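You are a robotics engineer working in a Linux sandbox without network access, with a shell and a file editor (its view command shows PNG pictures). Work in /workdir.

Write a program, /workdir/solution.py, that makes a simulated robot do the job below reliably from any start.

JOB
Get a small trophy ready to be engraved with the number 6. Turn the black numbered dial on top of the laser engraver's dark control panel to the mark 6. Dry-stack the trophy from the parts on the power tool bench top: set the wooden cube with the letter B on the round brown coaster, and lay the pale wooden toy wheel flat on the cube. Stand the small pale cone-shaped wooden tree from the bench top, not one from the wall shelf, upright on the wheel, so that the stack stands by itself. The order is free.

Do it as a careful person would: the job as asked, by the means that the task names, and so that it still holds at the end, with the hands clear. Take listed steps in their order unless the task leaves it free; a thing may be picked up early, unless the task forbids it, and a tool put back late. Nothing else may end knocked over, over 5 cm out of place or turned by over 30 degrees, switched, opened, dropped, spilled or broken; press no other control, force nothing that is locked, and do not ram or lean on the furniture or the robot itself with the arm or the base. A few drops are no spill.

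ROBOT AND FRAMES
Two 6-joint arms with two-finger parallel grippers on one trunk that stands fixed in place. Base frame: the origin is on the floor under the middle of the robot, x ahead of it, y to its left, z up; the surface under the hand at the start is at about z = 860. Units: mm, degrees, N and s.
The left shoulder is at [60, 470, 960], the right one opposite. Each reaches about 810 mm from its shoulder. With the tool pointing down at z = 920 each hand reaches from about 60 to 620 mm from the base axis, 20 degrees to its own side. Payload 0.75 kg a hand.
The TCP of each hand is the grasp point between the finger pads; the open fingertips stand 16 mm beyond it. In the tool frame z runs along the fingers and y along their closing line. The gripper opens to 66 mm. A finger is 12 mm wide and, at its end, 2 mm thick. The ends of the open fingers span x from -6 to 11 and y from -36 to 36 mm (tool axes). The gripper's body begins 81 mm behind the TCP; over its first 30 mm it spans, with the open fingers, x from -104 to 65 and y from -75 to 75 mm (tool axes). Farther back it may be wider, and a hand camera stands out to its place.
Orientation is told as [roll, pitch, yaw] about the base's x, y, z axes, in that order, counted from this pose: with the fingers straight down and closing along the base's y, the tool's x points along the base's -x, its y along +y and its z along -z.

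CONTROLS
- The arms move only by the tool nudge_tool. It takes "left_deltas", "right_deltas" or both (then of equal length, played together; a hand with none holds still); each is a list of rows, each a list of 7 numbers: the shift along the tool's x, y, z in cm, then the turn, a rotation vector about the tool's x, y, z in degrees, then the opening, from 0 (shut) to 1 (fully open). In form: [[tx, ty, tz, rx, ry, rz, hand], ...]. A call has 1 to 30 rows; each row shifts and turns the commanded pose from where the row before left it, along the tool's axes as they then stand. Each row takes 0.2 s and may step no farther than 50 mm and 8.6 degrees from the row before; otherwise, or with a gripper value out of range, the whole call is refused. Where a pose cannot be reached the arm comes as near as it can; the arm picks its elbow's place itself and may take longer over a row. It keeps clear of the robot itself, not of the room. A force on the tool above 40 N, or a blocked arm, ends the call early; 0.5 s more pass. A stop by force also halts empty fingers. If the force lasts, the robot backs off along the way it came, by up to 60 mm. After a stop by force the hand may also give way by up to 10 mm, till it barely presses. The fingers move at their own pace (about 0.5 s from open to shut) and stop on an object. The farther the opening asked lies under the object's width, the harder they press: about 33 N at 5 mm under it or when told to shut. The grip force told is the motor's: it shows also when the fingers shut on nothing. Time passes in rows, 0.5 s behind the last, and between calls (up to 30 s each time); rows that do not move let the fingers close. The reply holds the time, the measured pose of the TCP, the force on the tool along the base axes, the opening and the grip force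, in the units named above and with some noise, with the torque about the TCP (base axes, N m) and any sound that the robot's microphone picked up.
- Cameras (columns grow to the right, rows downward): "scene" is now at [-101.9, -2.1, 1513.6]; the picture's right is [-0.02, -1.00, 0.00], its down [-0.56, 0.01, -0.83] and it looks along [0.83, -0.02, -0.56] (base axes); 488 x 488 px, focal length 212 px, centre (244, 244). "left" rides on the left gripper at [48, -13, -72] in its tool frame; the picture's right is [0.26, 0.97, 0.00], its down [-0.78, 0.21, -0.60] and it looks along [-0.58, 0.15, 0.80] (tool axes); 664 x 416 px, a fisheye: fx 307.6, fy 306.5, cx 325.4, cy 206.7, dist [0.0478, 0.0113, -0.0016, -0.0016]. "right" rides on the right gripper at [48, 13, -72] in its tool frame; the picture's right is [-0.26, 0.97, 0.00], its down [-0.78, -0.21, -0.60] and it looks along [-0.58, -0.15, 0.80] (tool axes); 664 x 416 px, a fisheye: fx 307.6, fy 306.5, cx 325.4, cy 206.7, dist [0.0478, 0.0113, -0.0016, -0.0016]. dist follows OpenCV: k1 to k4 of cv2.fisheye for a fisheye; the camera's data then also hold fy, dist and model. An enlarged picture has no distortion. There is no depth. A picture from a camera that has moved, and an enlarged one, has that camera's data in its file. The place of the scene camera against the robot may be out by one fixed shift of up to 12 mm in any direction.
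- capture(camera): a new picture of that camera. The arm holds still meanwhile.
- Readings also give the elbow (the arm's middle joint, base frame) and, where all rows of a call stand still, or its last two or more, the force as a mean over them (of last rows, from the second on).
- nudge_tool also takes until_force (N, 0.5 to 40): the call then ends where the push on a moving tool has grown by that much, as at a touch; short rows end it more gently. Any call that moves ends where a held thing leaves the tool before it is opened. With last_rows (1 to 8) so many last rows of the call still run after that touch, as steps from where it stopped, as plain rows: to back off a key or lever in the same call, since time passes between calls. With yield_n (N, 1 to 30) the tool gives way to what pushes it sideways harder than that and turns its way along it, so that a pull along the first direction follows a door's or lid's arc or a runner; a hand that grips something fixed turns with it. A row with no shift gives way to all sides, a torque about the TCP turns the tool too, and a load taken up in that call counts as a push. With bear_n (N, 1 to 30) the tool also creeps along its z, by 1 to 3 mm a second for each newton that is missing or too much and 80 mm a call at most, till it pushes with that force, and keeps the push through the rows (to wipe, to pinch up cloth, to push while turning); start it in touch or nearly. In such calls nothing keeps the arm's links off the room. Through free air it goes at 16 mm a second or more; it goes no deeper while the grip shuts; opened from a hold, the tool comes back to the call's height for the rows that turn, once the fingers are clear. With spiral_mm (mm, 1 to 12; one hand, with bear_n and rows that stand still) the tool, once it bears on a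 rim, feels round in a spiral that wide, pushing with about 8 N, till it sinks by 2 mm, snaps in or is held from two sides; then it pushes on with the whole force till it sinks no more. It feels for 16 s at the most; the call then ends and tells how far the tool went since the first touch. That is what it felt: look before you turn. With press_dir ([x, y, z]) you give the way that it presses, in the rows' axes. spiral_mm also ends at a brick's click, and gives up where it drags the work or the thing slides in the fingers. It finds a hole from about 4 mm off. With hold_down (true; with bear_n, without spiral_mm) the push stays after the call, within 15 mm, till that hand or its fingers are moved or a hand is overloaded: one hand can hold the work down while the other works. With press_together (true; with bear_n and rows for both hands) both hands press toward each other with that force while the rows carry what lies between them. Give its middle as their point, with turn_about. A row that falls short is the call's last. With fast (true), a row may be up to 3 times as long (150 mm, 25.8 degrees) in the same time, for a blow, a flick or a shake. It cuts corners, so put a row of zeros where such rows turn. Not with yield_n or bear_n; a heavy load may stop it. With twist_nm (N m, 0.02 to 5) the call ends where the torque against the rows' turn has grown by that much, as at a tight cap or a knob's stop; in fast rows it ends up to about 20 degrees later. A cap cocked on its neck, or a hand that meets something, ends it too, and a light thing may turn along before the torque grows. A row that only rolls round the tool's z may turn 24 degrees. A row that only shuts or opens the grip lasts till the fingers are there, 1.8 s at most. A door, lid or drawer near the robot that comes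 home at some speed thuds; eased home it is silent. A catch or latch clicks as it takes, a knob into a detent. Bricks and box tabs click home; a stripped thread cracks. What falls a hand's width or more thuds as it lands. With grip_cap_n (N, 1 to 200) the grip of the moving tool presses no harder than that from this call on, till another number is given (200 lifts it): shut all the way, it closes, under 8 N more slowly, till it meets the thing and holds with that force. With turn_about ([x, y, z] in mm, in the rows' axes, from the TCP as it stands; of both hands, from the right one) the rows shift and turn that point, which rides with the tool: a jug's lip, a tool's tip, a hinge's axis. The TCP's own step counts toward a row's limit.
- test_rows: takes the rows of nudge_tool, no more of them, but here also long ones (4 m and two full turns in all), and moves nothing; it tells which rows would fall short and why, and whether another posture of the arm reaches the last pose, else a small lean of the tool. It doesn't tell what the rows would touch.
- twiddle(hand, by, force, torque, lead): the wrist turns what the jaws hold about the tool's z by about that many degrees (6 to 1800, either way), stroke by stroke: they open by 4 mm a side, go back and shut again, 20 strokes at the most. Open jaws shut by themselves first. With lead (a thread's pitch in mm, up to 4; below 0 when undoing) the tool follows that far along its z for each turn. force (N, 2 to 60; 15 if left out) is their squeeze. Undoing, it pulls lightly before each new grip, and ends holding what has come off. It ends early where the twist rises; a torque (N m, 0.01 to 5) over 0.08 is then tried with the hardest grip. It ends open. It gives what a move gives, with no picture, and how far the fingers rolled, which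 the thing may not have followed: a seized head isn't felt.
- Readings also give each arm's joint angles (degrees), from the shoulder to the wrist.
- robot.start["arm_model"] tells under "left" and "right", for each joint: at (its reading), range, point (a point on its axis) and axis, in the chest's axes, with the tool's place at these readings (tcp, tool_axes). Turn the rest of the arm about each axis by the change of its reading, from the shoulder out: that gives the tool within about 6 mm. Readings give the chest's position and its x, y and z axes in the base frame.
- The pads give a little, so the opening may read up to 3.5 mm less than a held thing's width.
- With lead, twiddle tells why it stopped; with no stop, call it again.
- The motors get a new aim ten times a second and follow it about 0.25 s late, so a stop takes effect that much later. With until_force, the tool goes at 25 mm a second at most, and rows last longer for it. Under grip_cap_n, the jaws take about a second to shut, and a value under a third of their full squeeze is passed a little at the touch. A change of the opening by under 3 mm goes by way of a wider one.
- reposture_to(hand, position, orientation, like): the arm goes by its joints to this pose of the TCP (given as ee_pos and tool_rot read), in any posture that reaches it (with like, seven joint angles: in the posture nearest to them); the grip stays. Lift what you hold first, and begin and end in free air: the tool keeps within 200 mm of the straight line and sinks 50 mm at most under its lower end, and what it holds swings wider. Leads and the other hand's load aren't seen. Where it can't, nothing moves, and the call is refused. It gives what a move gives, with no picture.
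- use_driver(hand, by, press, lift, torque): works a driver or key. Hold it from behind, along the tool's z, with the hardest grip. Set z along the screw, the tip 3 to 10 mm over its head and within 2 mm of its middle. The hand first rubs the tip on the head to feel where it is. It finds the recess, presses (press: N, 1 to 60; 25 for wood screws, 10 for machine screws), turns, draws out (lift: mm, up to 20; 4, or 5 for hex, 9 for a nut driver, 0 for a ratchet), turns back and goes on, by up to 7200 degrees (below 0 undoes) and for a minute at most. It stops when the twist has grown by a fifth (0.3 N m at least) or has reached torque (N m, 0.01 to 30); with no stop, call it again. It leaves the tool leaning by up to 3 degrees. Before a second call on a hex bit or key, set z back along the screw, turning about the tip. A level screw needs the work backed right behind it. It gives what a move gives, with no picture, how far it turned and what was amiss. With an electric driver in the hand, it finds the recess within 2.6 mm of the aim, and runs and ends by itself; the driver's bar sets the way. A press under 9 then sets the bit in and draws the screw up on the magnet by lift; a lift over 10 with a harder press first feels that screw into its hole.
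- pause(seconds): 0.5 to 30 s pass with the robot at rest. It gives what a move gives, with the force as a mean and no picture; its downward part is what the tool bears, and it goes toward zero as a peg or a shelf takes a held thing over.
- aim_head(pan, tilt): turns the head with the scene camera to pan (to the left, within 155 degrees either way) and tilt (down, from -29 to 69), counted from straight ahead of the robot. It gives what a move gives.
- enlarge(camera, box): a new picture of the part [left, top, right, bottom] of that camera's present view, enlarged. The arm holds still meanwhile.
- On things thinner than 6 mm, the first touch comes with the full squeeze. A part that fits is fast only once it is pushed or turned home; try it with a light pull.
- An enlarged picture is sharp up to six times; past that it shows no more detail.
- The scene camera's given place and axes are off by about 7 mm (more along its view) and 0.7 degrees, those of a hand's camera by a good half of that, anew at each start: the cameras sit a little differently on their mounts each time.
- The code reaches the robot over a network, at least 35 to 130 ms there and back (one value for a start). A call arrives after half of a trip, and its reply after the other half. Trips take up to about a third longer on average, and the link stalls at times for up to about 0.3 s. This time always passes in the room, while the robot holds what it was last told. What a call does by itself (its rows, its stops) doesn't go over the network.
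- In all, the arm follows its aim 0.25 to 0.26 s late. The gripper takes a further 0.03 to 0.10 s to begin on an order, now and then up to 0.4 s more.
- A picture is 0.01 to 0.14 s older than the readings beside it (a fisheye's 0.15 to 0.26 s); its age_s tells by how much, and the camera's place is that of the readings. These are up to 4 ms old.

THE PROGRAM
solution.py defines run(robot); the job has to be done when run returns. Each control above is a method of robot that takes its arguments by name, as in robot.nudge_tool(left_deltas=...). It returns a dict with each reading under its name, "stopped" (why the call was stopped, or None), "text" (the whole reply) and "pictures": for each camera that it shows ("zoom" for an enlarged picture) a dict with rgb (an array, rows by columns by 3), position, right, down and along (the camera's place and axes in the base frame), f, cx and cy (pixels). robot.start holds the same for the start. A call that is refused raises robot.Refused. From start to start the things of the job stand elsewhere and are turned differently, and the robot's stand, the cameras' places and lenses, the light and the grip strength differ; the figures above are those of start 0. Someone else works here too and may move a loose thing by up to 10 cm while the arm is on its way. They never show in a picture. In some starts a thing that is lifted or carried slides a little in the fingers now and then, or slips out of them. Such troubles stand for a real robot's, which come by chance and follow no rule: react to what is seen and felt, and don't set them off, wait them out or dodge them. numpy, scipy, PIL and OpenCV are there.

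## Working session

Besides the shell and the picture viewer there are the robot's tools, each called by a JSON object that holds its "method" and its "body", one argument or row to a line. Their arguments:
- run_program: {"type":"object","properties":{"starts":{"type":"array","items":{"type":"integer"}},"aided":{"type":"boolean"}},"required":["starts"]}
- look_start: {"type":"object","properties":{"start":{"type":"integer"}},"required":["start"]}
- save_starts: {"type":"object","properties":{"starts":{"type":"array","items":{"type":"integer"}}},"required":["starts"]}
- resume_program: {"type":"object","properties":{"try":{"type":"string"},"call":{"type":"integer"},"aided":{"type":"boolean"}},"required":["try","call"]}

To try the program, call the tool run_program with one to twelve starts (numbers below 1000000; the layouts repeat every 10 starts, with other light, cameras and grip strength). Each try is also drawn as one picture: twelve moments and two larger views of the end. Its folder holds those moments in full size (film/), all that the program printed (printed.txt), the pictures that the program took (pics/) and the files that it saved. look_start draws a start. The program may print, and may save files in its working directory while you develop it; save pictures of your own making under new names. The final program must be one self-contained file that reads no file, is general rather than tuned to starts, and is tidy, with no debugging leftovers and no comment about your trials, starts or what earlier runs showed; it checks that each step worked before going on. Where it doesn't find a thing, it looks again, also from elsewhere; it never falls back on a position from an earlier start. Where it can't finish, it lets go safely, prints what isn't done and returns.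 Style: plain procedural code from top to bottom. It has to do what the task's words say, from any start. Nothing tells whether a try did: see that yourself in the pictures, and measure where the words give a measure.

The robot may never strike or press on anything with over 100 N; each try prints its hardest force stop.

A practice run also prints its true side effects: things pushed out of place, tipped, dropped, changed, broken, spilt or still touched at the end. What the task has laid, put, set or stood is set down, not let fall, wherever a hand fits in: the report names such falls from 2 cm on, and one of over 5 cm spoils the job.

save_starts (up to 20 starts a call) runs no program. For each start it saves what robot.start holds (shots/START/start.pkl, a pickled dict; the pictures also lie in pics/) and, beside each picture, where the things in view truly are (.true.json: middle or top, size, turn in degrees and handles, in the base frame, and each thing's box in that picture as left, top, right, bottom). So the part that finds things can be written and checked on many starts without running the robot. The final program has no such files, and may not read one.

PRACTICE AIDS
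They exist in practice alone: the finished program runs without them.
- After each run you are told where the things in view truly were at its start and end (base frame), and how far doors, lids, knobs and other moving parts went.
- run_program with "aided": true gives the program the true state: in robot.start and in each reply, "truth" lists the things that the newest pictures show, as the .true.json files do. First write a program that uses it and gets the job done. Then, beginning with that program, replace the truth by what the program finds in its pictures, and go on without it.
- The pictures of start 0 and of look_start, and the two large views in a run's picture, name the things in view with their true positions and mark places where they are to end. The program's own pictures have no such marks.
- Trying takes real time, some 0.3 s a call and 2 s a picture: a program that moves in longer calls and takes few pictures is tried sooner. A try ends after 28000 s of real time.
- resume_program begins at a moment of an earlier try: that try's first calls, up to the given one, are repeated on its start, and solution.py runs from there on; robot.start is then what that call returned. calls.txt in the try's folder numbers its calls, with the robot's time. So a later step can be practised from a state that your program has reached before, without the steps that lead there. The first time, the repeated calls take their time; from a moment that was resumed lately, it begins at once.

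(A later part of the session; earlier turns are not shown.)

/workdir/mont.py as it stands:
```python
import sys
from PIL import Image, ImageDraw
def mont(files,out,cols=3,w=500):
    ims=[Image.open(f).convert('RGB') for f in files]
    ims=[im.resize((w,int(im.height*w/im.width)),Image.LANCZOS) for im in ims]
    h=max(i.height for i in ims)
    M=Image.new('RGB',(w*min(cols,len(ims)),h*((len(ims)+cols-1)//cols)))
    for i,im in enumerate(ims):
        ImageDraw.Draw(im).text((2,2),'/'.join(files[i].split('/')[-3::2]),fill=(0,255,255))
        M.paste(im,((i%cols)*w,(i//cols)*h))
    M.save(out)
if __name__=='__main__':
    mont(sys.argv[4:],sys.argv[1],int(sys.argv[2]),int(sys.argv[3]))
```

```bash
cd /workdir; cat dev/s1_vision.py
```

```text
# ---------------------------------------------------------------- poses and cameras

def frame(position=(0, 0, 0), turn=(0, 0, 0)):
    """Poses from positions and rotation vectors."""
    position, turn = np.broadcast_arrays(np.asarray(position, float), np.asarray(turn, float))
    pose = np.zeros(position.shape[:-1] + (4, 4))
    matrices = Rotation.from_rotvec(np.radians(turn).reshape(-1, 3)).as_matrix()
    pose[..., :3, :3] = matrices.reshape(position.shape + (3,))
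    pose[..., :3, 3] = position
    pose[..., 3, 3] = 1
    return pose


def turn_of(pose):
    return Rotation.from_matrix(pose[..., :3, :3]).as_rotvec(degrees=True)


def place_points(pose, points):
    return np.asarray(points, float) @ np.swapaxes(pose[..., :3, :3], -1, -2) + pose[..., None, :3, 3]


def offset(pose, change, pivot=(0, 0, 0)):
    """The pose shifted and turned along its own axes, about a pivot of its own."""
    change = np.asarray(change, float)
    return pose @ frame(change[..., :3] + pivot, change[..., 3:]) @ frame(-np.asarray(pivot, float))


def shifted(pose, by):
    return frame(by) @ pose


def heading(vector):
    return np.degrees(np.arctan2(vector[..., 1], vector[..., 0]))


def wrap(angle, period=360.0):
    return (angle + period / 2) % period - period / 2


def as_view(picture):
    pose = frame(picture["position"])
    pose[:3, :3] = np.transpose([picture["right"], picture["down"], picture["along"]])
    return {"rgb": np.asarray(picture["rgb"], np.uint8), "pose": pose, "dist": picture.get("dist"),
            "focal": np.array([picture["f"], picture.get("fy", picture["f"])]),
            "centre": np.array([picture["cx"], picture["cy"]]) - 0.5}


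def project(view, points):
    local = (points - view["pose"][:3, 3]) @ view["pose"][:3, :3]
    if view["dist"] is None:
        scale = 1 / np.maximum(local[..., 2], 1e-3)
    else:
        radius = np.hypot(local[..., 0], local[..., 1]) + 1e-9
        angle = np.minimum(np.arctan2(radius, local[..., 2]), 1.5)
        scale = angle * np.polyval([*view["dist"][::-1], 1], angle ** 2) / radius
    return view["centre"] + view["focal"] * local[..., :2] * scale[..., None]


def rays(view, pixels):
    flat = (pixels - view["centre"]) / view["focal"]
    ahead = np.ones(flat.shape[:-1])
    if view["dist"] is not None:
        angle = radius = np.linalg.norm(flat, axis=-1) + 1e-9
        for _ in range(6):
            angle = radius / np.polyval([*view["dist"][::-1], 1], angle ** 2)
        ahead = radius / np.tan(angle)
    local = np.concatenate([flat, ahead[..., None]], axis=-1)
    return (local / np.linalg.norm(local, axis=-1, keepdims=True)) @ view["pose"][:3, :3].T


def on_plane(view, pixels, z):
    way, eye = rays(view, pixels), view["pose"][:3, 3]
    return eye + way * ((z - eye[2]) / np.minimum(way[..., 2:], -1e-3))


def pixel_grid(shape):
    return np.dstack(np.meshgrid(np.arange(shape[1]), np.arange(shape[0]))).astype(float)


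def sample(image, pixels):
    """The image's values at a 2-D array of pixel places; zero outside it."""
    return cv2.remap(image, np.clip(pixels, -9, 9999).astype(np.float32), None, cv2.INTER_LINEAR)


def blur(image, sigma):
    return cv2.GaussianBlur(image, (0, 0), sigma)


def grow(mask, pixels):
    """The mask widened by so many pixels, or narrowed if they are negative."""
    disc = cv2.getStructuringElement(cv2.MORPH_ELLIPSE, (2 * abs(pixels) + 1,) * 2)
    return (cv2.dilate if pixels > 0 else cv2.erode)(mask.astype(np.uint8), disc) > 0


def top_view(tiles, low, high, z, mm_per_pixel=1.0):
    """Pictures from one place, joined into a view straight down on the plane z."""
    eye = tiles[0]["pose"][:3, 3]
    view = {"pose": frame(eye, (180, 0, 0)), "dist": None, "z": z,
            "focal": np.full(2, (eye[2] - z) / mm_per_pixel),
            "centre": np.array([eye[0] - low[0], high[1] - eye[1]]) / mm_per_pixel}
    shape = (np.subtract(high, low)[::-1] / mm_per_pixel).astype(int)
    points = on_plane(view, pixel_grid(shape), z)
    total, weights = 0, 1e-6
    for tile in tiles:
        pixels = project(tile, points)
        weight = np.minimum(pixels, np.array(tile["rgb"].shape[1::-1]) - 1 - pixels).min(-1).clip(0)
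        total = total + sample(tile["rgb"], pixels) * weight[..., None]
        weights = weights + weight[..., None]
    view["rgb"] = (total / weights).astype(np.uint8)
    return view


def colours(rgb, sigma=0.8):
    """Brightness, redness and yellowness as logarithms, so that the light only adds to them."""
    red, green, blue = np.log(blur(rgb.astype(np.float32), sigma) + 10).transpose(2, 0, 1)
    return np.dstack([(red + green + blue) / 3, red - green, green - blue])


# ---------------------------------------------------------------- outlines and their fit

def line_edges(corners, closed=False, spacing=2.0):
    """Rows of point and direction along a chain of corners."""
    corners = np.asarray(corners, float)
    rows = []
    for start, end in zip(corners, np.roll(corners, -1, 0) if closed else corners[1:]):
        length = np.linalg.norm(end - start)
        count = max(1, int(length / spacing))
        rows += [[*(start + (end - start) * (i + 0.5) / count), *((end - start) / length)] for i in range(count)]
    return np.array(rows)


def circle_edges(radius, z, x=0.0, y=0.0):
    angle = np.linspace(0, 2 * np.pi, int(12 + 2.5 * radius), endpoint=False)
    cos, sin = np.cos(angle), np.sin(angle)
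    return np.column_stack([x + radius * cos, y + radius * sin, z + 0 * cos, -sin, cos, 0 * cos])


def box_edges(x0, x1, y0, y1, z, spacing=2.0):
    return line_edges([(x0, y0, z), (x1, y0, z), (x1, y1, z), (x0, y1, z)], True, spacing)


def cube_edges(eye):
    rows = []
    for turn in [(0, 0, 0), (180, 0, 0), (90, 0, 0), (-90, 0, 0), (0, 90, 0), (0, -90, 0)]:
        face = frame((0, 0, 20), turn)
        if (eye - face[:3, 3]) @ face[:3, 2] > 24:
            flat = np.vstack([box_edges(-19.6, 19.6, -19.6, 19.6, 19.6), box_edges(-17, 17, -17, 17, 20, 4)])
            rows.append(np.hstack([place_points(face, flat[:, :3]), flat[:, 3:] @ face[:3, :3].T]))
    return np.vstack(rows)


def round_edges(name, eye):
    rows = [circle_edges(radius, z) for radius, z in CIRCLES[name]]
    profile = PROFILE[name]
    for (r0, z0), (r1, z1) in zip(profile, profile[1:]):
        if z1 - z0 < 4:
            continue
        cos = (r0 + (r1 - r0) / (z1 - z0) * (eye[2] - z0)) / max(np.hypot(*eye[:2]), 1e-6)
        for side in (-1, 1) if abs(cos) < 1 else ():
            angle = np.arctan2(eye[1], eye[0]) + side * np.arccos(cos)
            rows.append(line_edges([(r * np.cos(angle), r * np.sin(angle), z) for r, z in [(r0, z0), (r1, z1)]]))
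    rows = np.vstack(rows)
    way = eye - rows[:, :3]
    sight = rows[:, :3] + np.arange(1.5, 90, 1.5)[:, None, None] * way / np.linalg.norm(way, axis=1)[:, None]
    radii, levels = np.transpose(profile)
    inside = np.hypot(sight[..., 0], sight[..., 1]) < np.interp(sight[..., 2], levels, radii, 0, 0) - 0.6
    return rows[~inside.any(0)]


def panel_edges():
    """The dial's plate, the display, the two buttons and the panel's sides, about the dial's foot."""
    return np.vstack([box_edges(-37, 37, -37, 37, 0), box_edges(94, 122, -37, 37, 0, 4),
                      box_edges(-160, 190, -50, 50, 0, 10),
                      circle_edges(11, 8, -110, 20), circle_edges(11, 8, -110, -20)])


def edges_of(name, eye):
    """The edges of a thing that show from the eye, both in the thing's own frame."""
    if name == "panel":
        return panel_edges()
    if name == "fingers":
        return np.vstack([line_edges(np.multiply(FINGER_EDGE, (1, side, 1)), spacing=1.0) for side in (-1, 1)])
    return cube_edges(eye) if name == "cube" else round_edges(name, eye)


def edge_fields(view):
    """Edge strength and direction (as a doubled angle) at three degrees of blur."""
    if "fields" not in view:
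        image = colours(view["rgb"]) * np.float32([1, 3, 2])
        dx, dy = [cv2.Sobel(image, cv2.CV_32F, i, 1 - i, scale=1 / 8) for i in (1, 0)]
        xx, yy, xy = (dx * dx).sum(-1), (dy * dy).sum(-1), (dx * dy).sum(-1)
        field = np.dstack([yy - xx, -2 * xy]) / (cv2.dilate(xx + yy, np.ones((5, 5))) + 0.03 ** 2)[..., None]
        field[view.get("hidden", False)] = 0
        view["fields"] = [blur(field, 2.5), blur(field, 1.2), field]
    return view["fields"]


def open_edges(view, name, pose):
    """The thing's edges that lie in the picture and not behind anything known."""
    eye = np.linalg.solve(pose, view["pose"][:, 3])[:3]
    edges = edges_of(name, eye)
    seen = np.ones(view["rgb"].shape[:2], np.float32) - view.get("hidden", 0)
    return edges[sample(seen, project(view, place_points(pose, edges[:, :3]))[None])[0] > 0.99]


def edge_scores(view, field, edges, poses):
    """For each pose, how well the picture's edges run along the thing's: 1 at best, 0 by chance."""
    pixels = project(view, place_points(poses, edges[:, :3]))
    run = project(view, place_points(poses, edges[:, :3] + edges[:, 3:] * 0.5)) - pixels
    du, dv = run[..., 0], run[..., 1]
    found = sample(field, pixels)
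    return ((found[..., 0] * (du * du - dv * dv) + found[..., 1] * 2 * du * dv) / (du * du + dv * dv + 1e-9)).mean(1)


def fit(view, name, guess, spread, seeds=None):
    """The best pose near the guess and its score. Spread bounds three shifts and three turns."""
    random = np.random.default_rng(0)
    spread = np.asarray(spread, float)
    pivot = (0, 0, min(HEIGHT.get(name, 0) / 2, 35))
    fields = edge_fields(view)
    changes = random.uniform(-1, 1, (2000, 6)) * spread if seeds is None else seeds
    step = np.minimum(spread / 3, [2, 2, 2, 4, 4, 4])
    pose = guess
    for generation in range(12):
        edges = open_edges(view, name, pose)
        if len(edges) < 25:
            return guess, 0.0
        scores = edge_scores(view, fields[generation // 4], edges, offset(guess, changes, pivot))
        doubt = 0.02 * ((changes / np.maximum(spread, 1e-6)) ** 2).sum(1)
        best = np.argsort(doubt - scores)[:12]
        pose, score = offset(guess, changes[best[0]], pivot), scores[best[0]]
        children = np.repeat(changes[best], 20, 0) + random.normal(size=(240, 6)) * step * 0.78 ** generation
        changes = np.vstack([changes[best], children])
    return pose, float(score)
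```

```bash
cd /workdir; cat dev/s2_arm.py; cat dev/logger.py; cat dev/dbg.py; cat dev/e4.py
```

```text
# ---------------------------------------------------------------- the arms

def read_pose(reply, name):
    pose = frame(reply[name + "_ee_pos"])
    turn = Rotation.from_euler("xyz", reply[name + "_tool_rot"], degrees=True)
    pose[:3, :3] = turn.as_matrix() @ np.diag([-1.0, 1.0, -1.0])
    return pose


def leaning(position, azimuth, tilt):
    """Tool poses whose fingers close along a level line and lean by tilt toward the azimuth."""
    level = frame(position, np.multiply.outer(azimuth, (0, 0, 1)))
    return level @ frame(turn=np.multiply.outer(180 - np.asarray(tilt), (0, 1, 0)))


def lean_of(pose):
    azimuth = heading(pose[..., :3, 1]) - 90
    local = frame(turn=np.multiply.outer(-azimuth, (0, 0, 1))) @ pose
    return wrap(azimuth), np.degrees(np.arctan2(local[..., 0, 2], -local[..., 2, 2]))


def to_true(arm, pose):
    true = arm["twist"] @ pose
    true[..., :3, 3] = pose[..., :3, 3] + arm["shift"]
    return true


def to_read(arm, pose):
    read = arm["twist"].T @ pose
    read[..., :3, 3] = pose[..., :3, 3] - arm["shift"]
    return read


def tool_pose(arm):
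    return to_true(arm, arm["read"])


def joints(arm, read):
    """Swing, lift, elbow bend, forearm roll, wrist bend and tool roll for poses as they read."""
    x, y, z = np.moveaxis(read[..., :3, 3] - HAND * read[..., :3, 2] - arm["shoulder"], -1, 0)
    cos = (x * x + y * y + z * z - UPPER_ARM ** 2 - FOREARM ** 2) / (2 * UPPER_ARM * FOREARM)
    bend = np.arccos(np.clip(cos, -1, 1))
    lift = np.arctan2(np.hypot(x, y), z) - np.arctan2(FOREARM * np.sin(bend), UPPER_ARM + FOREARM * np.cos(bend))
    swing, lift, bend = np.degrees([np.arctan2(y, x), lift, bend])
    rest = np.swapaxes(leaning((0, 0, 0), swing, 180 - lift - bend), -1, -2) @ read
    wrist = np.degrees([np.arctan2(rest[..., 1, 2], rest[..., 0, 2]), np.arccos(np.clip(rest[..., 2, 2], -1, 1)),
                        np.arctan2(rest[..., 2, 1], -rest[..., 2, 0])])
    return np.stack([swing, lift, bend, *wrist], axis=-1)


def pose_from_joints(arm, angles):
    pose = frame(arm["shoulder"])
    for angle, axis, link in zip(angles, [2, 1, 1, 2, 1, 2], [0, 0, UPPER_ARM, FOREARM, 0, HAND]):
        pose = pose @ frame((0, 0, link), angle * np.eye(3)[axis])
    return pose


def joint_room(angles):
    """Degrees left before the nearest joint limit, the stretched elbow or the straight wrist."""
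    low, high = np.array([-170, -60, 6, -170, 8, -170]), np.array([170, 80, 150, 170, 124, 170])
    return np.minimum(angles - low, high - angles).min(-1)


def new_arm(start, name):
    read = read_pose(start, name)
    shoulder = np.add(start["arm_model"][name]["point"][1], start["chest position"])
    return {"name": name, "shoulder": shoulder, "home": read, "read": read, "aim": read, "opening": 1.0,
            "width": start[name + "_grip_width"], "lag": JOINT_LAG.copy(), "rising": np.zeros(6, int),
            "shift": np.zeros(3), "twist": np.eye(4), "part": None, "held": None,
            "camera": np.linalg.inv(read) @ as_view(start["pictures"][name])["pose"]}


def take_reading(arm, reply):
    arm["read"] = read_pose(reply, arm["name"])
    arm["width"] = reply[arm["name"] + "_grip_width"]


def lag_now(arm):
    return arm["lag"][arm["rising"], range(6)]


def reset_aim(robot, arm):
    """Make the arm's aim known: order the pose at which it already stands."""
    aim = pose_from_joints(arm, joints(arm, arm["read"]) - lag_now(arm))
    turn = Rotation.from_matrix(aim[:3, :3] @ np.diag([-1.0, 1.0, -1.0])).as_euler("xyz", degrees=True)
    try:
        reply = robot.reposture_to(hand=arm["name"], position=aim[:3, 3].tolist(), orientation=turn.tolist(),
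                                   like=arm["joints"])
        take_reading(arm, reply)
    except robot.Refused:
        pass
    arm["aim"] = aim


def send_rows(robot, arm, rows):
    """Play rows, and tell whether all of them ran."""
    for first in range(0, len(rows), 30):
        reply = robot.nudge_tool(**{arm["name"] + "_deltas": np.array(rows[first:first + 30], float).tolist()})
        take_reading(arm, reply)
        arm["joints"] = reply[arm["name"] + "_joint angles"]
        if reply["stopped"]:
            print(f"The {arm['name']} arm was stopped: {reply['stopped']}")
            reset_aim(robot, arm)
            return False
    return True


def between(start, end, step=20.0, turn_step=4.0):
    """Poses along the straight way from start to end, the end included."""
    turn = turn_of(np.linalg.inv(start) @ end)
    way = end[:3, 3] - start[:3, 3]
    count = int(max(np.linalg.norm(way) / step, np.linalg.norm(turn) / turn_step)) + 1
    share = np.arange(1, count + 1)[:, None] / count
    return shifted(start @ frame(turn=share * turn), share * way)


def follow(robot, arm, poses, touching=False):
    """Go through true poses, aiming each joint ahead by the lag that its friction causes."""
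    rows, before = [], joints(arm, arm["read"])
    for angles in joints(arm, to_read(arm, poses)):
        moves = abs(angles - before) > 0.04
        arm["rising"] = np.where(moves, angles > before, arm["rising"])
        before = np.where(moves, angles, before)
        for aim in between(arm["aim"], pose_from_joints(arm, angles - lag_now(arm)), 48, 8.4):
            step = np.linalg.inv(arm["aim"]) @ aim
            rows.append([*step[:3, 3] / 10, *turn_of(step), arm["opening"]])
            arm["aim"] = aim
    if not send_rows(robot, arm, rows + [[0] * 6 + [arm["opening"]]]):
        return False
    if not touching:
        lag = joints(arm, arm["read"]) - joints(arm, arm["aim"])
        usual = JOINT_LAG[arm["rising"], range(6)]
        arm["lag"][arm["rising"], range(6)] = np.clip(lag, usual - 2.5, usual + 2.5)
    return True


def settle(robot, arm, goal, within=1.0):
    """Go slowly to a true pose and correct until the readings agree."""
    for _ in range(5):
        miss = np.linalg.inv(goal) @ tool_pose(arm)
        if np.linalg.norm(miss[:3, 3]) < within and np.linalg.norm(turn_of(miss)) < within:
            break
        if not follow(robot, arm, between(tool_pose(arm), goal, 6, 2)):
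            return False
    return np.linalg.norm((tool_pose(arm) - goal)[:3, 3]) < within + 3


def set_opening(robot, arm, width, rows=4):
    """Move the fingers by degrees to a width; 0 shuts them with full force."""
    openings = np.linspace(arm["width"], width, rows + 1)[1:].clip(0, OPEN_WIDTH) / OPEN_WIDTH
    arm["opening"] = openings[-1]
    return send_rows(robot, arm, [[0] * 6 + [opening] for opening in [*openings, openings[-1]]])


# ---------------------------------------------------------------- the hand cameras

def hand_view(robot, arm, ground=None):
    """A picture from the hand, with the fingers masked and, given a map, the hand's true pose renewed."""
    view = as_view(robot.capture(camera=arm["name"])["pictures"][arm["name"]])
    view["pose"] = arm["camera"]
    hull = np.add(FINGER_HULL, (0, (arm["width"] - OPEN_WIDTH) / 2, 0))
    hull = np.vstack([hull * share + hull[:, None] * (1 - share) for share in (0.2, 0.5)]).reshape(-1, 3)
    mask = np.zeros(view["rgb"].shape[:2], np.uint8)
    for side in (-1, 1):
        points = np.vstack([hull, np.add(FINGER_HULL, (0, (arm["width"] - OPEN_WIDTH) / 2, 0))]) * (1, side, 1)
        cv2.fillConvexPoly(mask, cv2.convexHull(project(view, points).astype(np.int32)), 1)
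    view["hidden"] = grow(mask, 4)
    view["located"] = ground is not None and locate_hand(arm, view, ground)
    view["pose"] = tool_pose(arm) @ arm["camera"]
    return view


def calibrate_camera(arm, picture):
    """Find where the camera sits on the hand from where the open fingertips show."""
    view = dict(as_view(picture), pose=arm["camera"])
    pose, score = fit(view, "fingers", np.eye(4), [12, 12, 14, 0, 0, 0])
    pose, score = fit(view, "fingers", pose, [4, 4, 8, 0, 0, 0])
    if score > 0.4:
        arm["camera"] = np.linalg.inv(pose) @ arm["camera"]
    return score > 0.4


def grain(rgb, mask):
    """Fine detail of the brightness within the mask."""
    level, weight = colours(rgb, 1.1)[..., 0], mask.astype(np.float32)
    return (level - blur(level * weight, 6) / (blur(weight, 6) + 1e-4)) * weight


def match_patches(expected, known, seen, reach, half=20):
    """Middles of patches of the expected picture, and where they show in the seen one."""
    seen = cv2.copyMakeBorder(seen, reach, reach, reach, reach, cv2.BORDER_CONSTANT)
    pairs = []
    for v in range(half, expected.shape[0] - half, 14):
        for u in range(half, expected.shape[1] - half, 14):
            patch = np.s_[v - half:v + half + 1, u - half:u + half + 1]
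            if known[patch].mean() < 0.9:
                continue
            window = seen[v - half:v + half + 2 * reach + 1, u - half:u + half + 2 * reach + 1]
            scores = cv2.matchTemplate(window + np.float32(1e-4) * (np.indices(window.shape).sum(0) % 2 > 0),
                                       expected[patch], cv2.TM_CCOEFF_NORMED)
            _, best, _, (du, dv) = cv2.minMaxLoc(scores)
            if best > 0.55 and 0 < du < 2 * reach and 0 < dv < 2 * reach:
                pairs.append((u, v, u + du - reach, v + dv - reach))
    return np.array(pairs, float).reshape(-1, 4)


def agreed_change(slopes, misses, tolerance):
    """The pose change on which most matches agree, and which those are."""
    prior = np.diag(1 / np.array([15, 15, 15, 4, 4, 4.0]) ** 2)
    normal, pull = np.einsum("nij,nik->njk", slopes, slopes), np.einsum("nij,ni->nj", slopes, misses)
    picks = np.random.default_rng(0).integers(len(misses), size=(500, 4))
    changes = np.linalg.solve(normal[picks].sum(1) + prior, pull[picks].sum(1)[..., None])[..., 0]
    errors = np.linalg.norm(np.einsum("nij,kj->kni", slopes, changes) - misses, axis=-1)
    error = errors[np.minimum(errors, tolerance).sum(1).argmin()]
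    for _ in range(6):
        weight = 1 / (1 + (2 * error / tolerance) ** 2) ** 2
        change = np.linalg.solve(np.tensordot(weight, normal, 1) + prior, weight @ pull)
        error = np.linalg.norm(slopes @ change - misses, axis=-1)
    return change, error < tolerance


def locate_hand(arm, view, ground):
    """Renew the arm's error by matching its picture to a top view of a flat surface."""
    pixels = pixel_grid(view["rgb"].shape)
    clear = ~view["hidden"] & grow(blur(view["rgb"].max(-1), 2) > 12, -4)
    seen, pose = grain(view["rgb"], clear), tool_pose(arm)
    for reach, tolerance in [(55, 6), (16, 3), (6, 2)]:
        view["pose"] = pose @ arm["camera"]
        points = on_plane(view, pixels, ground["z"])
        spots = project(ground, points)
        known = (sample(ground["flat"].astype(np.float32), spots) > 0.99) & (rays(view, pixels)[..., 2] < -0.22)
        pairs = match_patches(grain(sample(ground["rgb"], spots), known), known & clear, seen, reach)
        if len(pairs) < 12:
            return False
        points = on_plane(view, pairs[:, :2], ground["z"])
        nudged = [project(dict(view, pose=offset(pose, change) @ arm["camera"]), points) for change in np.eye(6) / 10]
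        slopes = (np.stack(nudged, -1) - pairs[:, :2, None]) * 10
        change, agree = agreed_change(slopes, pairs[:, 2:] - pairs[:, :2], tolerance)
        pose = offset(pose, change)
    doubt = np.sqrt(np.diag(np.linalg.pinv(np.einsum("nij,nik->jk", slopes[agree], slopes[agree]))))
    shift, twist = (pose - arm["read"])[:3, 3], frame(turn=turn_of(pose @ np.linalg.inv(arm["read"])))
    if agree.sum() < 20 or doubt.max() > 1 or np.linalg.norm(shift) > 50 or np.linalg.norm(turn_of(twist)) > 11:
        return False
    arm["shift"], arm["twist"] = shift, twist
    return True


# ======== development logging (not part of the final program)
import pickle as _pickle, time as _time
_LOG = []
class _Spy:
    def __init__(s, robot): s.r = robot; s.start = robot.start; s.Refused = robot.Refused; s.last = None; s.n = 0
    def __getattr__(s, name):
        def call(**kw):
            r = getattr(s.r, name)(**kw); s.n += 1
            e = {k: v for k, v in r.items() if k != 'text'}
            if 'clock' in r: s.last = {k: v for k, v in e.items() if k not in ('pictures', 'truth')}
            e.update(tag=name, kw=kw, n=s.n, read=s.last); _LOG.append(e)
            return r
        return call
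def _mark(tag, **kw): _LOG.append(dict(tag=tag, **kw))
_run = run
def run(robot):
    np.set_printoptions(precision=1, suppress=True, linewidth=170)
    _LOG.append(dict(robot.start, tag='start', read=robot.start))
    try: _run(_Spy(robot))
    finally:
        for e in _LOG:
            for p in e.get('pictures', {}).values():
                p = p
        _pickle.dump(_LOG, open('log.pkl', 'wb'))
import pickle
np.set_printoptions(precision=2,suppress=True,linewidth=170)
def load(run): return pickle.load(open(f'/workdir/runs/{run}/log.pkl','rb'))
TRUE={'cube':'letter block','wheel':'toy wheel','tree':'turned tree','coaster':'coaster','panel':'laser engraver numeral dial'}
def true_pose(truth,name):
    t=[t for t in truth if t['name']==TRUE[name]]
    if not t: return None
    t=t[0]
    if name=='panel': return frame(t['pivot'])
    return frame([*t['centre'][:2],t['foot_top_z'][0]],[0,0,t['yaw']])
def draw(view,items,scale=2,crop=None,text=''):
    im=cv2.resize(view['rgb'],None,fx=scale,fy=scale,interpolation=cv2.INTER_CUBIC); allp=[]
    if 'hidden' in view:
        h=cv2.resize(view['hidden'].astype(np.uint8),None,fx=scale,fy=scale)>0; im[h]=(im[h]*.6+[0,0,90]).astype(np.uint8)
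    for name,pose in items:
        e=open_edges(view,name,pose); px=(project(view,place_points(pose,e[:,:3]))+.5)*scale-.5; allp.append(px)
        for u in px: cv2.circle(im,(int(round(u[0]*4)),int(round(u[1]*4))),4,(0,255,0) if name!='coaster' else (0,255,255),-1,shift=2)
    if crop:
        a=np.vstack(allp); c=(a.min(0)+a.max(0))/2; im=cv2.getRectSubPix(im,(crop,crop),(float(round(c[0]))+.5,float(round(c[1]))+.5))
    cv2.putText(im,text,(3,14),0,.5,(255,0,0),1)
    return im
def sheet(ims,cols,out='/workdir/pics/a.png'):
    h=max(i.shape[0] for i in ims); w=max(i.shape[1] for i in ims); M=np.zeros((h*((len(ims)+cols-1)//cols),w*min(cols,len(ims)),3),np.uint8)
    for k,i in enumerate(ims): M[k//cols*h:k//cols*h+i.shape[0],k%cols*w:k%cols*w+i.shape[1]]=i
    cv2.imwrite(out,M[...,::-1])

def run(robot):
    tr={t['name']:t for t in robot.start['truth']}
    robot.aim_head(pan=0,tilt=42)
    sv=as_view(robot.capture(camera='scene')['pictures']['scene'])
    def zoom(X,h):
        u=project(sv,np.array(X,float)).astype(int); return as_view(robot.enlarge(camera='scene',box=[int(u[0]-h),int(u[1]-h),int(u[0]+h),int(u[1]+h)])['pictures']['zoom'])
    tiles=[zoom([480,y,860],55) for y in(-250,100)]
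    G=top_view(tiles,(230,-450),(820,400),860.); c=colours(G['rgb'],1.5); ok=(c[...,0]>4.4)&(c[...,2]>.1)&(c[...,1]<.25)
    med=np.median(c[ok],0); G['flat']=grow(grow((abs(c[...,1]-med[1])<.07)&(abs(c[...,2]-med[2])<.14)&(c[...,0]>4.2),3),-8)
    arm=new_arm(robot.start,'right'); arm['joints']=robot.start['right_joint angles']
    print('cal',calibrate_camera(arm,robot.start['pictures']['right']),arm['camera'][:3,3])
    reset_aim(robot,arm); print('reset',(arm['read']-arm['home'])[:3,3])
    def rep(goal,t=''):
        m=tool_pose(arm); print(t,'miss',(m-goal)[:3,3],turn_of(m@np.linalg.inv(goal)),'lag',lag_now(arm),arm['rising'])
    def go(goal,**k): follow(robot,arm,between(tool_pose(arm),goal),**k); rep(goal)
    def look():
        t=_time.time(); v=hand_view(robot,arm,G); print('look',v['located'],arm['shift'],turn_of(arm['twist']),round(_time.time()-t,1)); return v
    def big(v,X,h=130):
        u=project(v,np.array(X,float)).astype(int); u=np.clip(u,h,[664-h,416-h]); robot.enlarge(camera='right',box=[int(u[0]-h),int(u[1]-h),int(u[0]+h),int(u[1]+h)]); _mark('big',shift=arm['shift'],twist=arm['twist'],camera=arm['camera'],rd=arm['read'])
    for name,key,h,tilt in [('tree','turned tree',45,35),('wheel','toy wheel',16,25),('cube','letter block',24,35)]:
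        t=tr[key]; g=frame([*t['centre'][:2],860],[0,0,t['yaw']]); P,sc=fit(zoom(t['centre'],30),name,g,[25,25,0,0,0,0]); p=P[:3,3]
        az=heading(p-arm['shoulder'])
        if name=='cube': az=az+wrap(t['yaw']-az,90)
        grasp=leaning(p+[0,0,h],az,tilt); pre=offset(grasp,[0,0,-60,0,0,0])
        go(shifted(pre,[0,0,80])); look(); go(pre); v=look(); big(v,p+[0,0,HEIGHT[name]/2],150 if name=='tree' else 100); _mark('obj',name=name,pose=P)
        Q,sc=fit(v,name,P,[8,8,4,0,0,0]); print(name,'seen',(Q-P)[:3,3],sc)
        print(settle(robot,arm,grasp)); rep(grasp,'grasp'); v=look()
        set_opening(robot,arm,0,6); print('width',arm['width']); look()
        go(shifted(grasp,[0,0,50])); v=look(); zoom(p+[0,0,70],30); print('width',arm['width'])
        settle(robot,arm,shifted(grasp,[0,0,4])); rep(grasp,'above')
        for k in range(4): follow(robot,arm,shifted(grasp,[0,0,-3*k])[None],touching=True); rep(grasp,'down %d'%k); print(robot.last['right_wrist_force'])
        set_opening(robot,arm,66,4); go(pre); go(shifted(pre,[0,0,80]))
    # a stop by force, to see what becomes of the aim
    top=leaning([340,-120,930],50,10); go(shifted(top,[0,0,70])); go(top)
    r=robot.nudge_tool(right_deltas=[[0,0,.5,0,0,0,1]]*20,until_force=12); take_reading(arm,r); print(r['stopped'],r['right_ee_pos'],r['right_wrist_force'])
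    r=robot.nudge_tool(right_deltas=[[0,0,0,0,0,0,1]]*3); take_reading(arm,r); print(r['stopped'],r['right_ee_pos'],r['right_wrist_force']); arm['joints']=r['right_joint angles']
    reset_aim(robot,arm); print(arm['read'][:3,3]); go(top); go(shifted(top,[0,0,70])); go(top)
```

```bash
cd /workdir; cat runs/006_start1/printed.txt | cut -c1-220; ls runs/006_start1 runs/006_start1/pics runs/006_start1/film; cat runs/006_start1/calls.txt | cut -c1-160 | head -120
```

```text
cal True [ 45.1  11.9 -70. ]
reset [-2.7 -0.5  3.3]
 miss [-0.8 -2.8 -0.8] [-0.4 -0.1  0. ] lag [-0.2 -0.  -0.1 -0.1  0.3  0.1] [1 1 1 0 0 0]
look True [-8.5 -1.2  5.3] [ 0.1 -1.7  2.1] 3.4
 miss [ 0.7 -0.5 -0.6] [ 0.3 -0.  -0.1] lag [-0.1 -0.   0.1  0.3 -0.1 -0.7] [0 1 1 1 0 1]
look True [-7.5  0.2  3.5] [-0.1 -1.8  1.8] 2.6
tree seen [-2.5 -0.5  4.1] 0.5078460158858273
True
grasp miss [ 0.4 -0.3 -0.3] [-0.4 -0.2  0.6] lag [-0.2  2.   0.8  0.5 -0.1 -0.8] [1 0 0 1 1 1]
look True [-7.   0.1  2.6] [-0.2 -1.9  1.7] 3.0
width 41.8
look True [-7.1 -0.3  2.3] [ 0.1 -2.1  1.9] 3.2
 miss [-0.6 -1.5 -1.9] [-0.2 -0.2 -0.3] lag [-0.   2.   1.2 -0.6 -0.5  0.3] [1 0 0 1 1 1]
look True [-7.4  0.2  3.3] [-0.2 -1.7  1.8] 2.6
width 41.4
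above miss [-0.  -0.4  4.1] [-0.1 -0.1 -0.3] lag [ 0.1  2.1 -0.  -1.5  0.2  1.6] [1 0 1 1 0 0]
down 0 miss [-1.   2.3  2.3] [0.4 0.  0.6] lag [-0.1  0.2 -0.  -1.5  0.2  1.6] [0 1 1 1 0 0]
[-2.6, -1.3, 5.8]
down 1 miss [0.2 2.1 2.1] [ 0.8 -0.5 -0.1] lag [-0.1  0.2 -0.  -0.2  0.2  0.2] [0 1 1 0 0 1]
[2.4, 1.5, 11.5]
down 2 miss [0.5 2.6 2.1] [ 0.5 -0.9  1.1] lag [-0.1  0.2 -0.  -0.2  0.2  1.6] [0 1 1 0 0 0]
[-3.0, 0.0, 11.7]
down 3 miss [2.3 3.3 2.1] [ 1.3 -1.3  0.1] lag [-0.1  0.2 -0.  -0.2  0.2  0.2] [0 1 1 0 0 1]
[-3.7, -4.5, 13.7]
 miss [-1.1  0.9  2.6] [ 0.  -0.   0.2] lag [ 0.1  1.8 -0.2 -0.2 -0.   0.1] [0 0 1 0 1 1]
 miss [ 0.7  0.6 -0.3] [0.2 0.  0.3] lag [-0.1  2.   0.9  0.4 -0.3 -0.6] [0 0 0 0 1 1]
 miss [-1.4  1.2  0.2] [0.4 0.7 0.5] lag [-0.1  0.3  0.8 -0.2 -0.2  0.6] [1 1 0 1 1 0]
look True [-7.8  1.7  4.2] [ 0.5 -1.2  2.1] 3.0
 miss [ 0.8 -0.2 -0.3] [-0.  -0.3 -0.2] lag [-0.1  0.3 -0.1 -0.  -0.  -0.1] [1 1 1 0 0 1]
look True [-7.9  1.5  2.6] [ 0.8 -1.5  2.2] 2.7
wheel seen [ 0.  -0.2  0.1] 0.6460450111658931
True
grasp miss [0.1 1.2 3.8] [ 0.4 -0.2 -0. ] lag [ 0.3 -1.8 -0.2 -0.1 -0.3  0.3] [0 1 1 1 1 0]
look True [-7.7  1.6  2. ] [ 0.8 -1.6  2.2] 2.8
The right arm was stopped: stopped in row 2 (right hand): the force on the tool passed its limit at 40 N (the readings are from after the stop); the commanded pose is now the measured one
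width 50.0
look True [-7.9  1.4  1.6] [ 0.8 -1.5  2.3] 3.0
 miss [ 0.9 -2.5 -6.2] [-0.7  0.5  0.1] lag [-0.3  2.5  0.9  0.1 -0.1 -0.2] [1 0 0 0 1 1]
look True [-7.8  1.6  2.3] [ 0.6 -1.4  2.1] 2.7
width 46.1
above miss [-0.4 -0.7  3.7] [-0.1 -0.  -0.1] lag [-0.2  2.1  0.1 -0.1 -0.2  0.1] [1 0 1 1 1 0]
down 0 miss [ 0.2 -0.3  3.3] [ 0.1 -0.2 -0.2] lag [ 0.1 -1.2  0.1 -0.1 -0.2  0.1] [0 1 1 1 0 0]
[-5.3, -8.0, 19.4]
down 1 miss [1.  0.9 3.7] [ 0.5 -0.3 -0.2] lag [ 0.1 -1.2  0.1 -0.1 -0.2  0.1] [0 1 1 1 0 0]
[-5.0, -5.2, 21.5]
down 2 miss [1.8 2.1 3.7] [ 0.9 -0.5 -0. ] lag [ 0.1 -1.2  0.1 -0.1 -0.2  0.1] [0 1 1 1 0 0]
[-5.8, -4.6, 24.6]
down 3 miss [1.8 2.2 3.7] [ 0.8 -0.6  0.2] lag [-0.2 -1.2  0.1 -0.1 -0.2  0.2] [1 1 1 0 0 1]
[-9.0, -12.8, 26.5]
 miss [-1.9  0.3 -1.1] [0.2 0.1 0.1] lag [ 0.3  2.   0.5  0.1 -0.6 -0. ] [0 0 1 0 1 0]
 miss [ 0.4 -4.5 -5.2] [-0.7  0.4  0. ] lag [-0.2  2.   1.4  0.3 -0.6 -0.3] [0 0 0 0 1 1]
 miss [  0.1   1.2 -11.3] [-1.4  0.4 -0.3] lag [-0.   0.2  1.1 -0.2  0.3  0.3] [1 1 0 0 0 1]
look True [-8.2  1.3  3.3] [ 0.8 -1.6  2. ] 2.7
 miss [0.1 4.2 3.4] [ 0.4  0.  -0.2] lag [ 0.   0.4 -0.6 -0.2  0.7  0.5] [0 1 1 1 0 0]
look True [-7.9  1.7  3.4] [ 0.9 -1.7  2. ] 2.7
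cube seen [2.6 0.9 0.4] 0.04239159180420234
True
grasp miss [ 0.1  0.2 -0.4] [ 0.  -0.   0.3] lag [-0.   0.2  1.   0.4  0.2 -0.4] [0 1 0 1 0 0]
look True [-8.5  1.7  2.9] [ 0.3 -1.4  1.3] 2.4
width 0.0
look True [-7.2  1.7  2.3] [ 2.1 -1.9  2.4] 2.9
 miss [ 0.7 -3.6 -6.2] [-1.1  0.2  0.1] lag [-0.2  2.4  1.3 -0.2 -0.1  0.1] [1 0 0 0 1 1]
look True [-7.6  1.7  2.5] [ 1.1 -1.6  2.1] 2.4
width 0.0
above miss [-0.5  0.5  4.4] [-0.3 -0.1 -0.1] lag [-0.1  0.3 -0.2 -0.2  0.7  0.3] [1 1 1 1 0 0]
down 0 miss [-0.8  1.6  0.7] [0.3 0.1 0.1] lag [-0.   0.3 -0.2 -0.2  0.7  0.3] [0 1 1 1 0 0]
[1.9, 4.6, 6.4]
down 1 miss [-1.1  0.9 -2.3] [ 0.3  0.1 -0. ] lag [-0.   0.3 -0.2 -0.2  0.7  0.1] [0 1 1 0 0 1]
[1.1, 4.7, 6.3]
down 2 miss [-0.9  1.1 -4.5] [ 0.4  0.1 -0. ] lag [-0.   0.3 -0.2 -0.2  0.7  0.1] [0 1 1 0 0 1]
[0.7, 0.7, 9.5]
down 3 miss [-0.7  1.4 -4.5] [ 0.6 -0.   0. ] lag [-0.   0.3 -0.2 -0.2  0.7  0.1] [0 1 1 0 0 1]
[-0.7, 2.4, 11.8]
 miss [ 0.3 -1.3 -2.1] [0.  0.2 0.1] lag [-0.3  2.4  0.1  0.4 -0.4 -0.6] [1 0 1 0 1 1]
 miss [-0.1  0.2  0.2] [-0.   0.2  0. ] lag [-0.3  2.4  1.1  0.6 -0.2 -0.7] [1 0 0 0 1 1]
 miss [ 1.2 -0.1  1.7] [-0.2 -0.6  0.3] lag [ 0.1  0.2  0.9  0.1 -0.2  0.2] [0 1 0 0 1 0]
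 miss [1.6 2.4 0.8] [ 0.8  0.  -0.8] lag [-0.   0.3 -0.1  0.3  0.2 -0.2] [0 1 1 1 0 1]
stopped in row 11 (right hand): the force on the tool changed by as much as was asked; the commanded pose now lies on the row's line, as far along as the tool got [357.0, -112.1, 892.9] [0.0, 0.8, 2.2]
None [356.8, -112.0, 893.0] [-0.5, 0.9, 0.9]
[ 357.5 -112.2  893. ]
 miss [0.3 1.9 2.4] [ 0.2 -0.1 -0. ] lag [-0.2  2.5  0.4  0.   0.1  0.3] [1 0 0 0 1 0]
 miss [-0.9 -0.  -0.8] [ 0.1 -0.1  0.3] lag [ 0.   2.2  0.9  0.1 -0.3  0.1] [0 0 0 0 1 0]
 miss [0.5 0.8 1.4] [ 0.2 -0.1 -0.1] lag [ 0.1  0.2 -0.3  0.1  0.3 -0. ] [0 1 1 0 0 1]
runs/006_start1:
calls.txt
film
film.png
log.pkl
pics
printed.txt
solution.py

runs/006_start1/film:
00_0s.png
01_7s.png
02_22s.png
03_33s.png
04_44s.png
05_58s.png
06_65s.png
07_76s.png
08_88s.png
09_99s.png
10_111s.png
11_122s.png

runs/006_start1/pics:
000_left.json
000_left.png
000_right.json
000_right.png
000_scene.json
000_scene.png
002_scene.json
002_scene.png
003_zoom.json
003_zoom.png
004_zoom.json
004_zoom.png
006_zoom.json
006_zoom.png
009_right.json
009_right.png
011_right.json
011_right.png
012_zoom.json
012_zoom.png
019_right.json
019_right.png
022_right.json
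022_right.png
024_right.json
024_right.png
025_zoom.json
025_zoom.png
041_zoom.json
041_zoom.png
044_right.json
044_right.png
046_right.json
046_right.png
047_zoom.json
047_zoom.png
054_right.json
054_right.png
058_right.json
058_right.png
060_right.json
060_right.png
061_zoom.json
061_zoom.png
076_zoom.json
076_zoom.png
078_right.json
078_right.png
081_right.json
081_right.png
082_zoom.json
082_zoom.png
087_right.json
087_right.png
090_right.json
090_right.png
092_right.json
092_right.png
093_zoom.json
093_zoom.png
1 1.2 s aim_head
2 1.3 s capture
3 1.4 s enlarge
4 1.6 s enlarge
5 3.0 s reposture_to
6 3.0 s enlarge
7 7.3 s nudge_tool
8 7.4 s capture
9 10.1 s nudge_tool
10 10.2 s capture
11 11.1 s enlarge
12 14.3 s nudge_tool
13 15.6 s nudge_tool
14 16.6 s nudge_tool
15 17.6 s nudge_tool
16 18.6 s nudge_tool
17 18.7 s capture
18 22.0 s nudge_tool
19 22.1 s capture
20 24.4 s nudge_tool
21 24.5 s capture
22 25.6 s enlarge
23 28.1 s nudge_tool
24 29.1 s nudge_tool
25 30.2 s nudge_tool
26 31.2 s nudge_tool
27 32.3 s nudge_tool
28 33.4 s nudge_tool
29 34.4 s nudge_tool
30 35.5 s nudge_tool
31 36.6 s nudge_tool
32 38.6 s nudge_tool
33 40.2 s nudge_tool
34 41.9 s nudge_tool
35 42.0 s enlarge
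36 44.4 s nudge_tool
37 44.5 s capture
38 47.2 s nudge_tool
39 47.3 s capture
40 48.3 s enlarge
41 51.6 s nudge_tool
42 52.6 s nudge_tool
43 53.6 s nudge_tool
44 54.6 s nudge_tool
45 55.6 s nudge_tool
46 55.8 s capture
47 57.8 s nudge_tool
48 58.7 s reposture_to
49 58.8 s capture
50 61.6 s nudge_tool
51 61.7 s capture
52 62.8 s enlarge
53 65.2 s nudge_tool
54 66.2 s nudge_tool
55 67.5 s nudge_tool
56 68.5 s nudge_tool
57 69.5 s nudge_tool
58 70.6 s nudge_tool
59 71.6 s nudge_tool
60 72.6 s nudge_tool
61 74.6 s nudge_tool
62 76.2 s nudge_tool
63 78.0 s nudge_tool
64 78.2 s enlarge
65 80.5 s nudge_tool
66 80.6 s capture
67 83.0 s nudge_tool
68 83.2 s capture
69 83.8 s enlarge
70 87.2 s nudge_tool
71 88.2 s nudge_tool
72 89.2 s nudge_tool
73 89.3 s capture
74 93.3 s nudge_tool
75 93.4 s capture
76 95.6 s nudge_tool
77 95.7 s capture
78 96.5 s enlarge
79 98.8 s nudge_tool
80 99.8 s nudge_tool
81 100.8 s nudge_tool
82 101.8 s nudge_tool
83 102.8 s nudge_tool
84 105.2 s nudge_tool
85 106.8 s nudge_tool
86 108.7 s nudge_tool
87 111.1 s nudge_tool
88 112.7 s nudge_tool
89 115.5 s nudge_tool
90 116.8 s nudge_tool
91 117.6 s reposture_to
92 118.8 s nudge_tool
93 120.5 s nudge_tool
94 122.1 s nudge_tool
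```

```bash
cd /workdir; P=runs/006_start1/pics; python3 mont.py pics/a.png 4 480 $P/011_right.png $P/012_zoom.png $P/019_right.png $P/022_right.png $P/024_right.png $P/025_zoom.png $P/046_right.png $P/047_zoom.png $P/054_right.png $P/058_right.png $P/060_right.png $P/061_zoom.png $P/076_zoom.png $P/078_right.png $P/081_right.png $P/082_zoom.png
```

```text
(no output)
```

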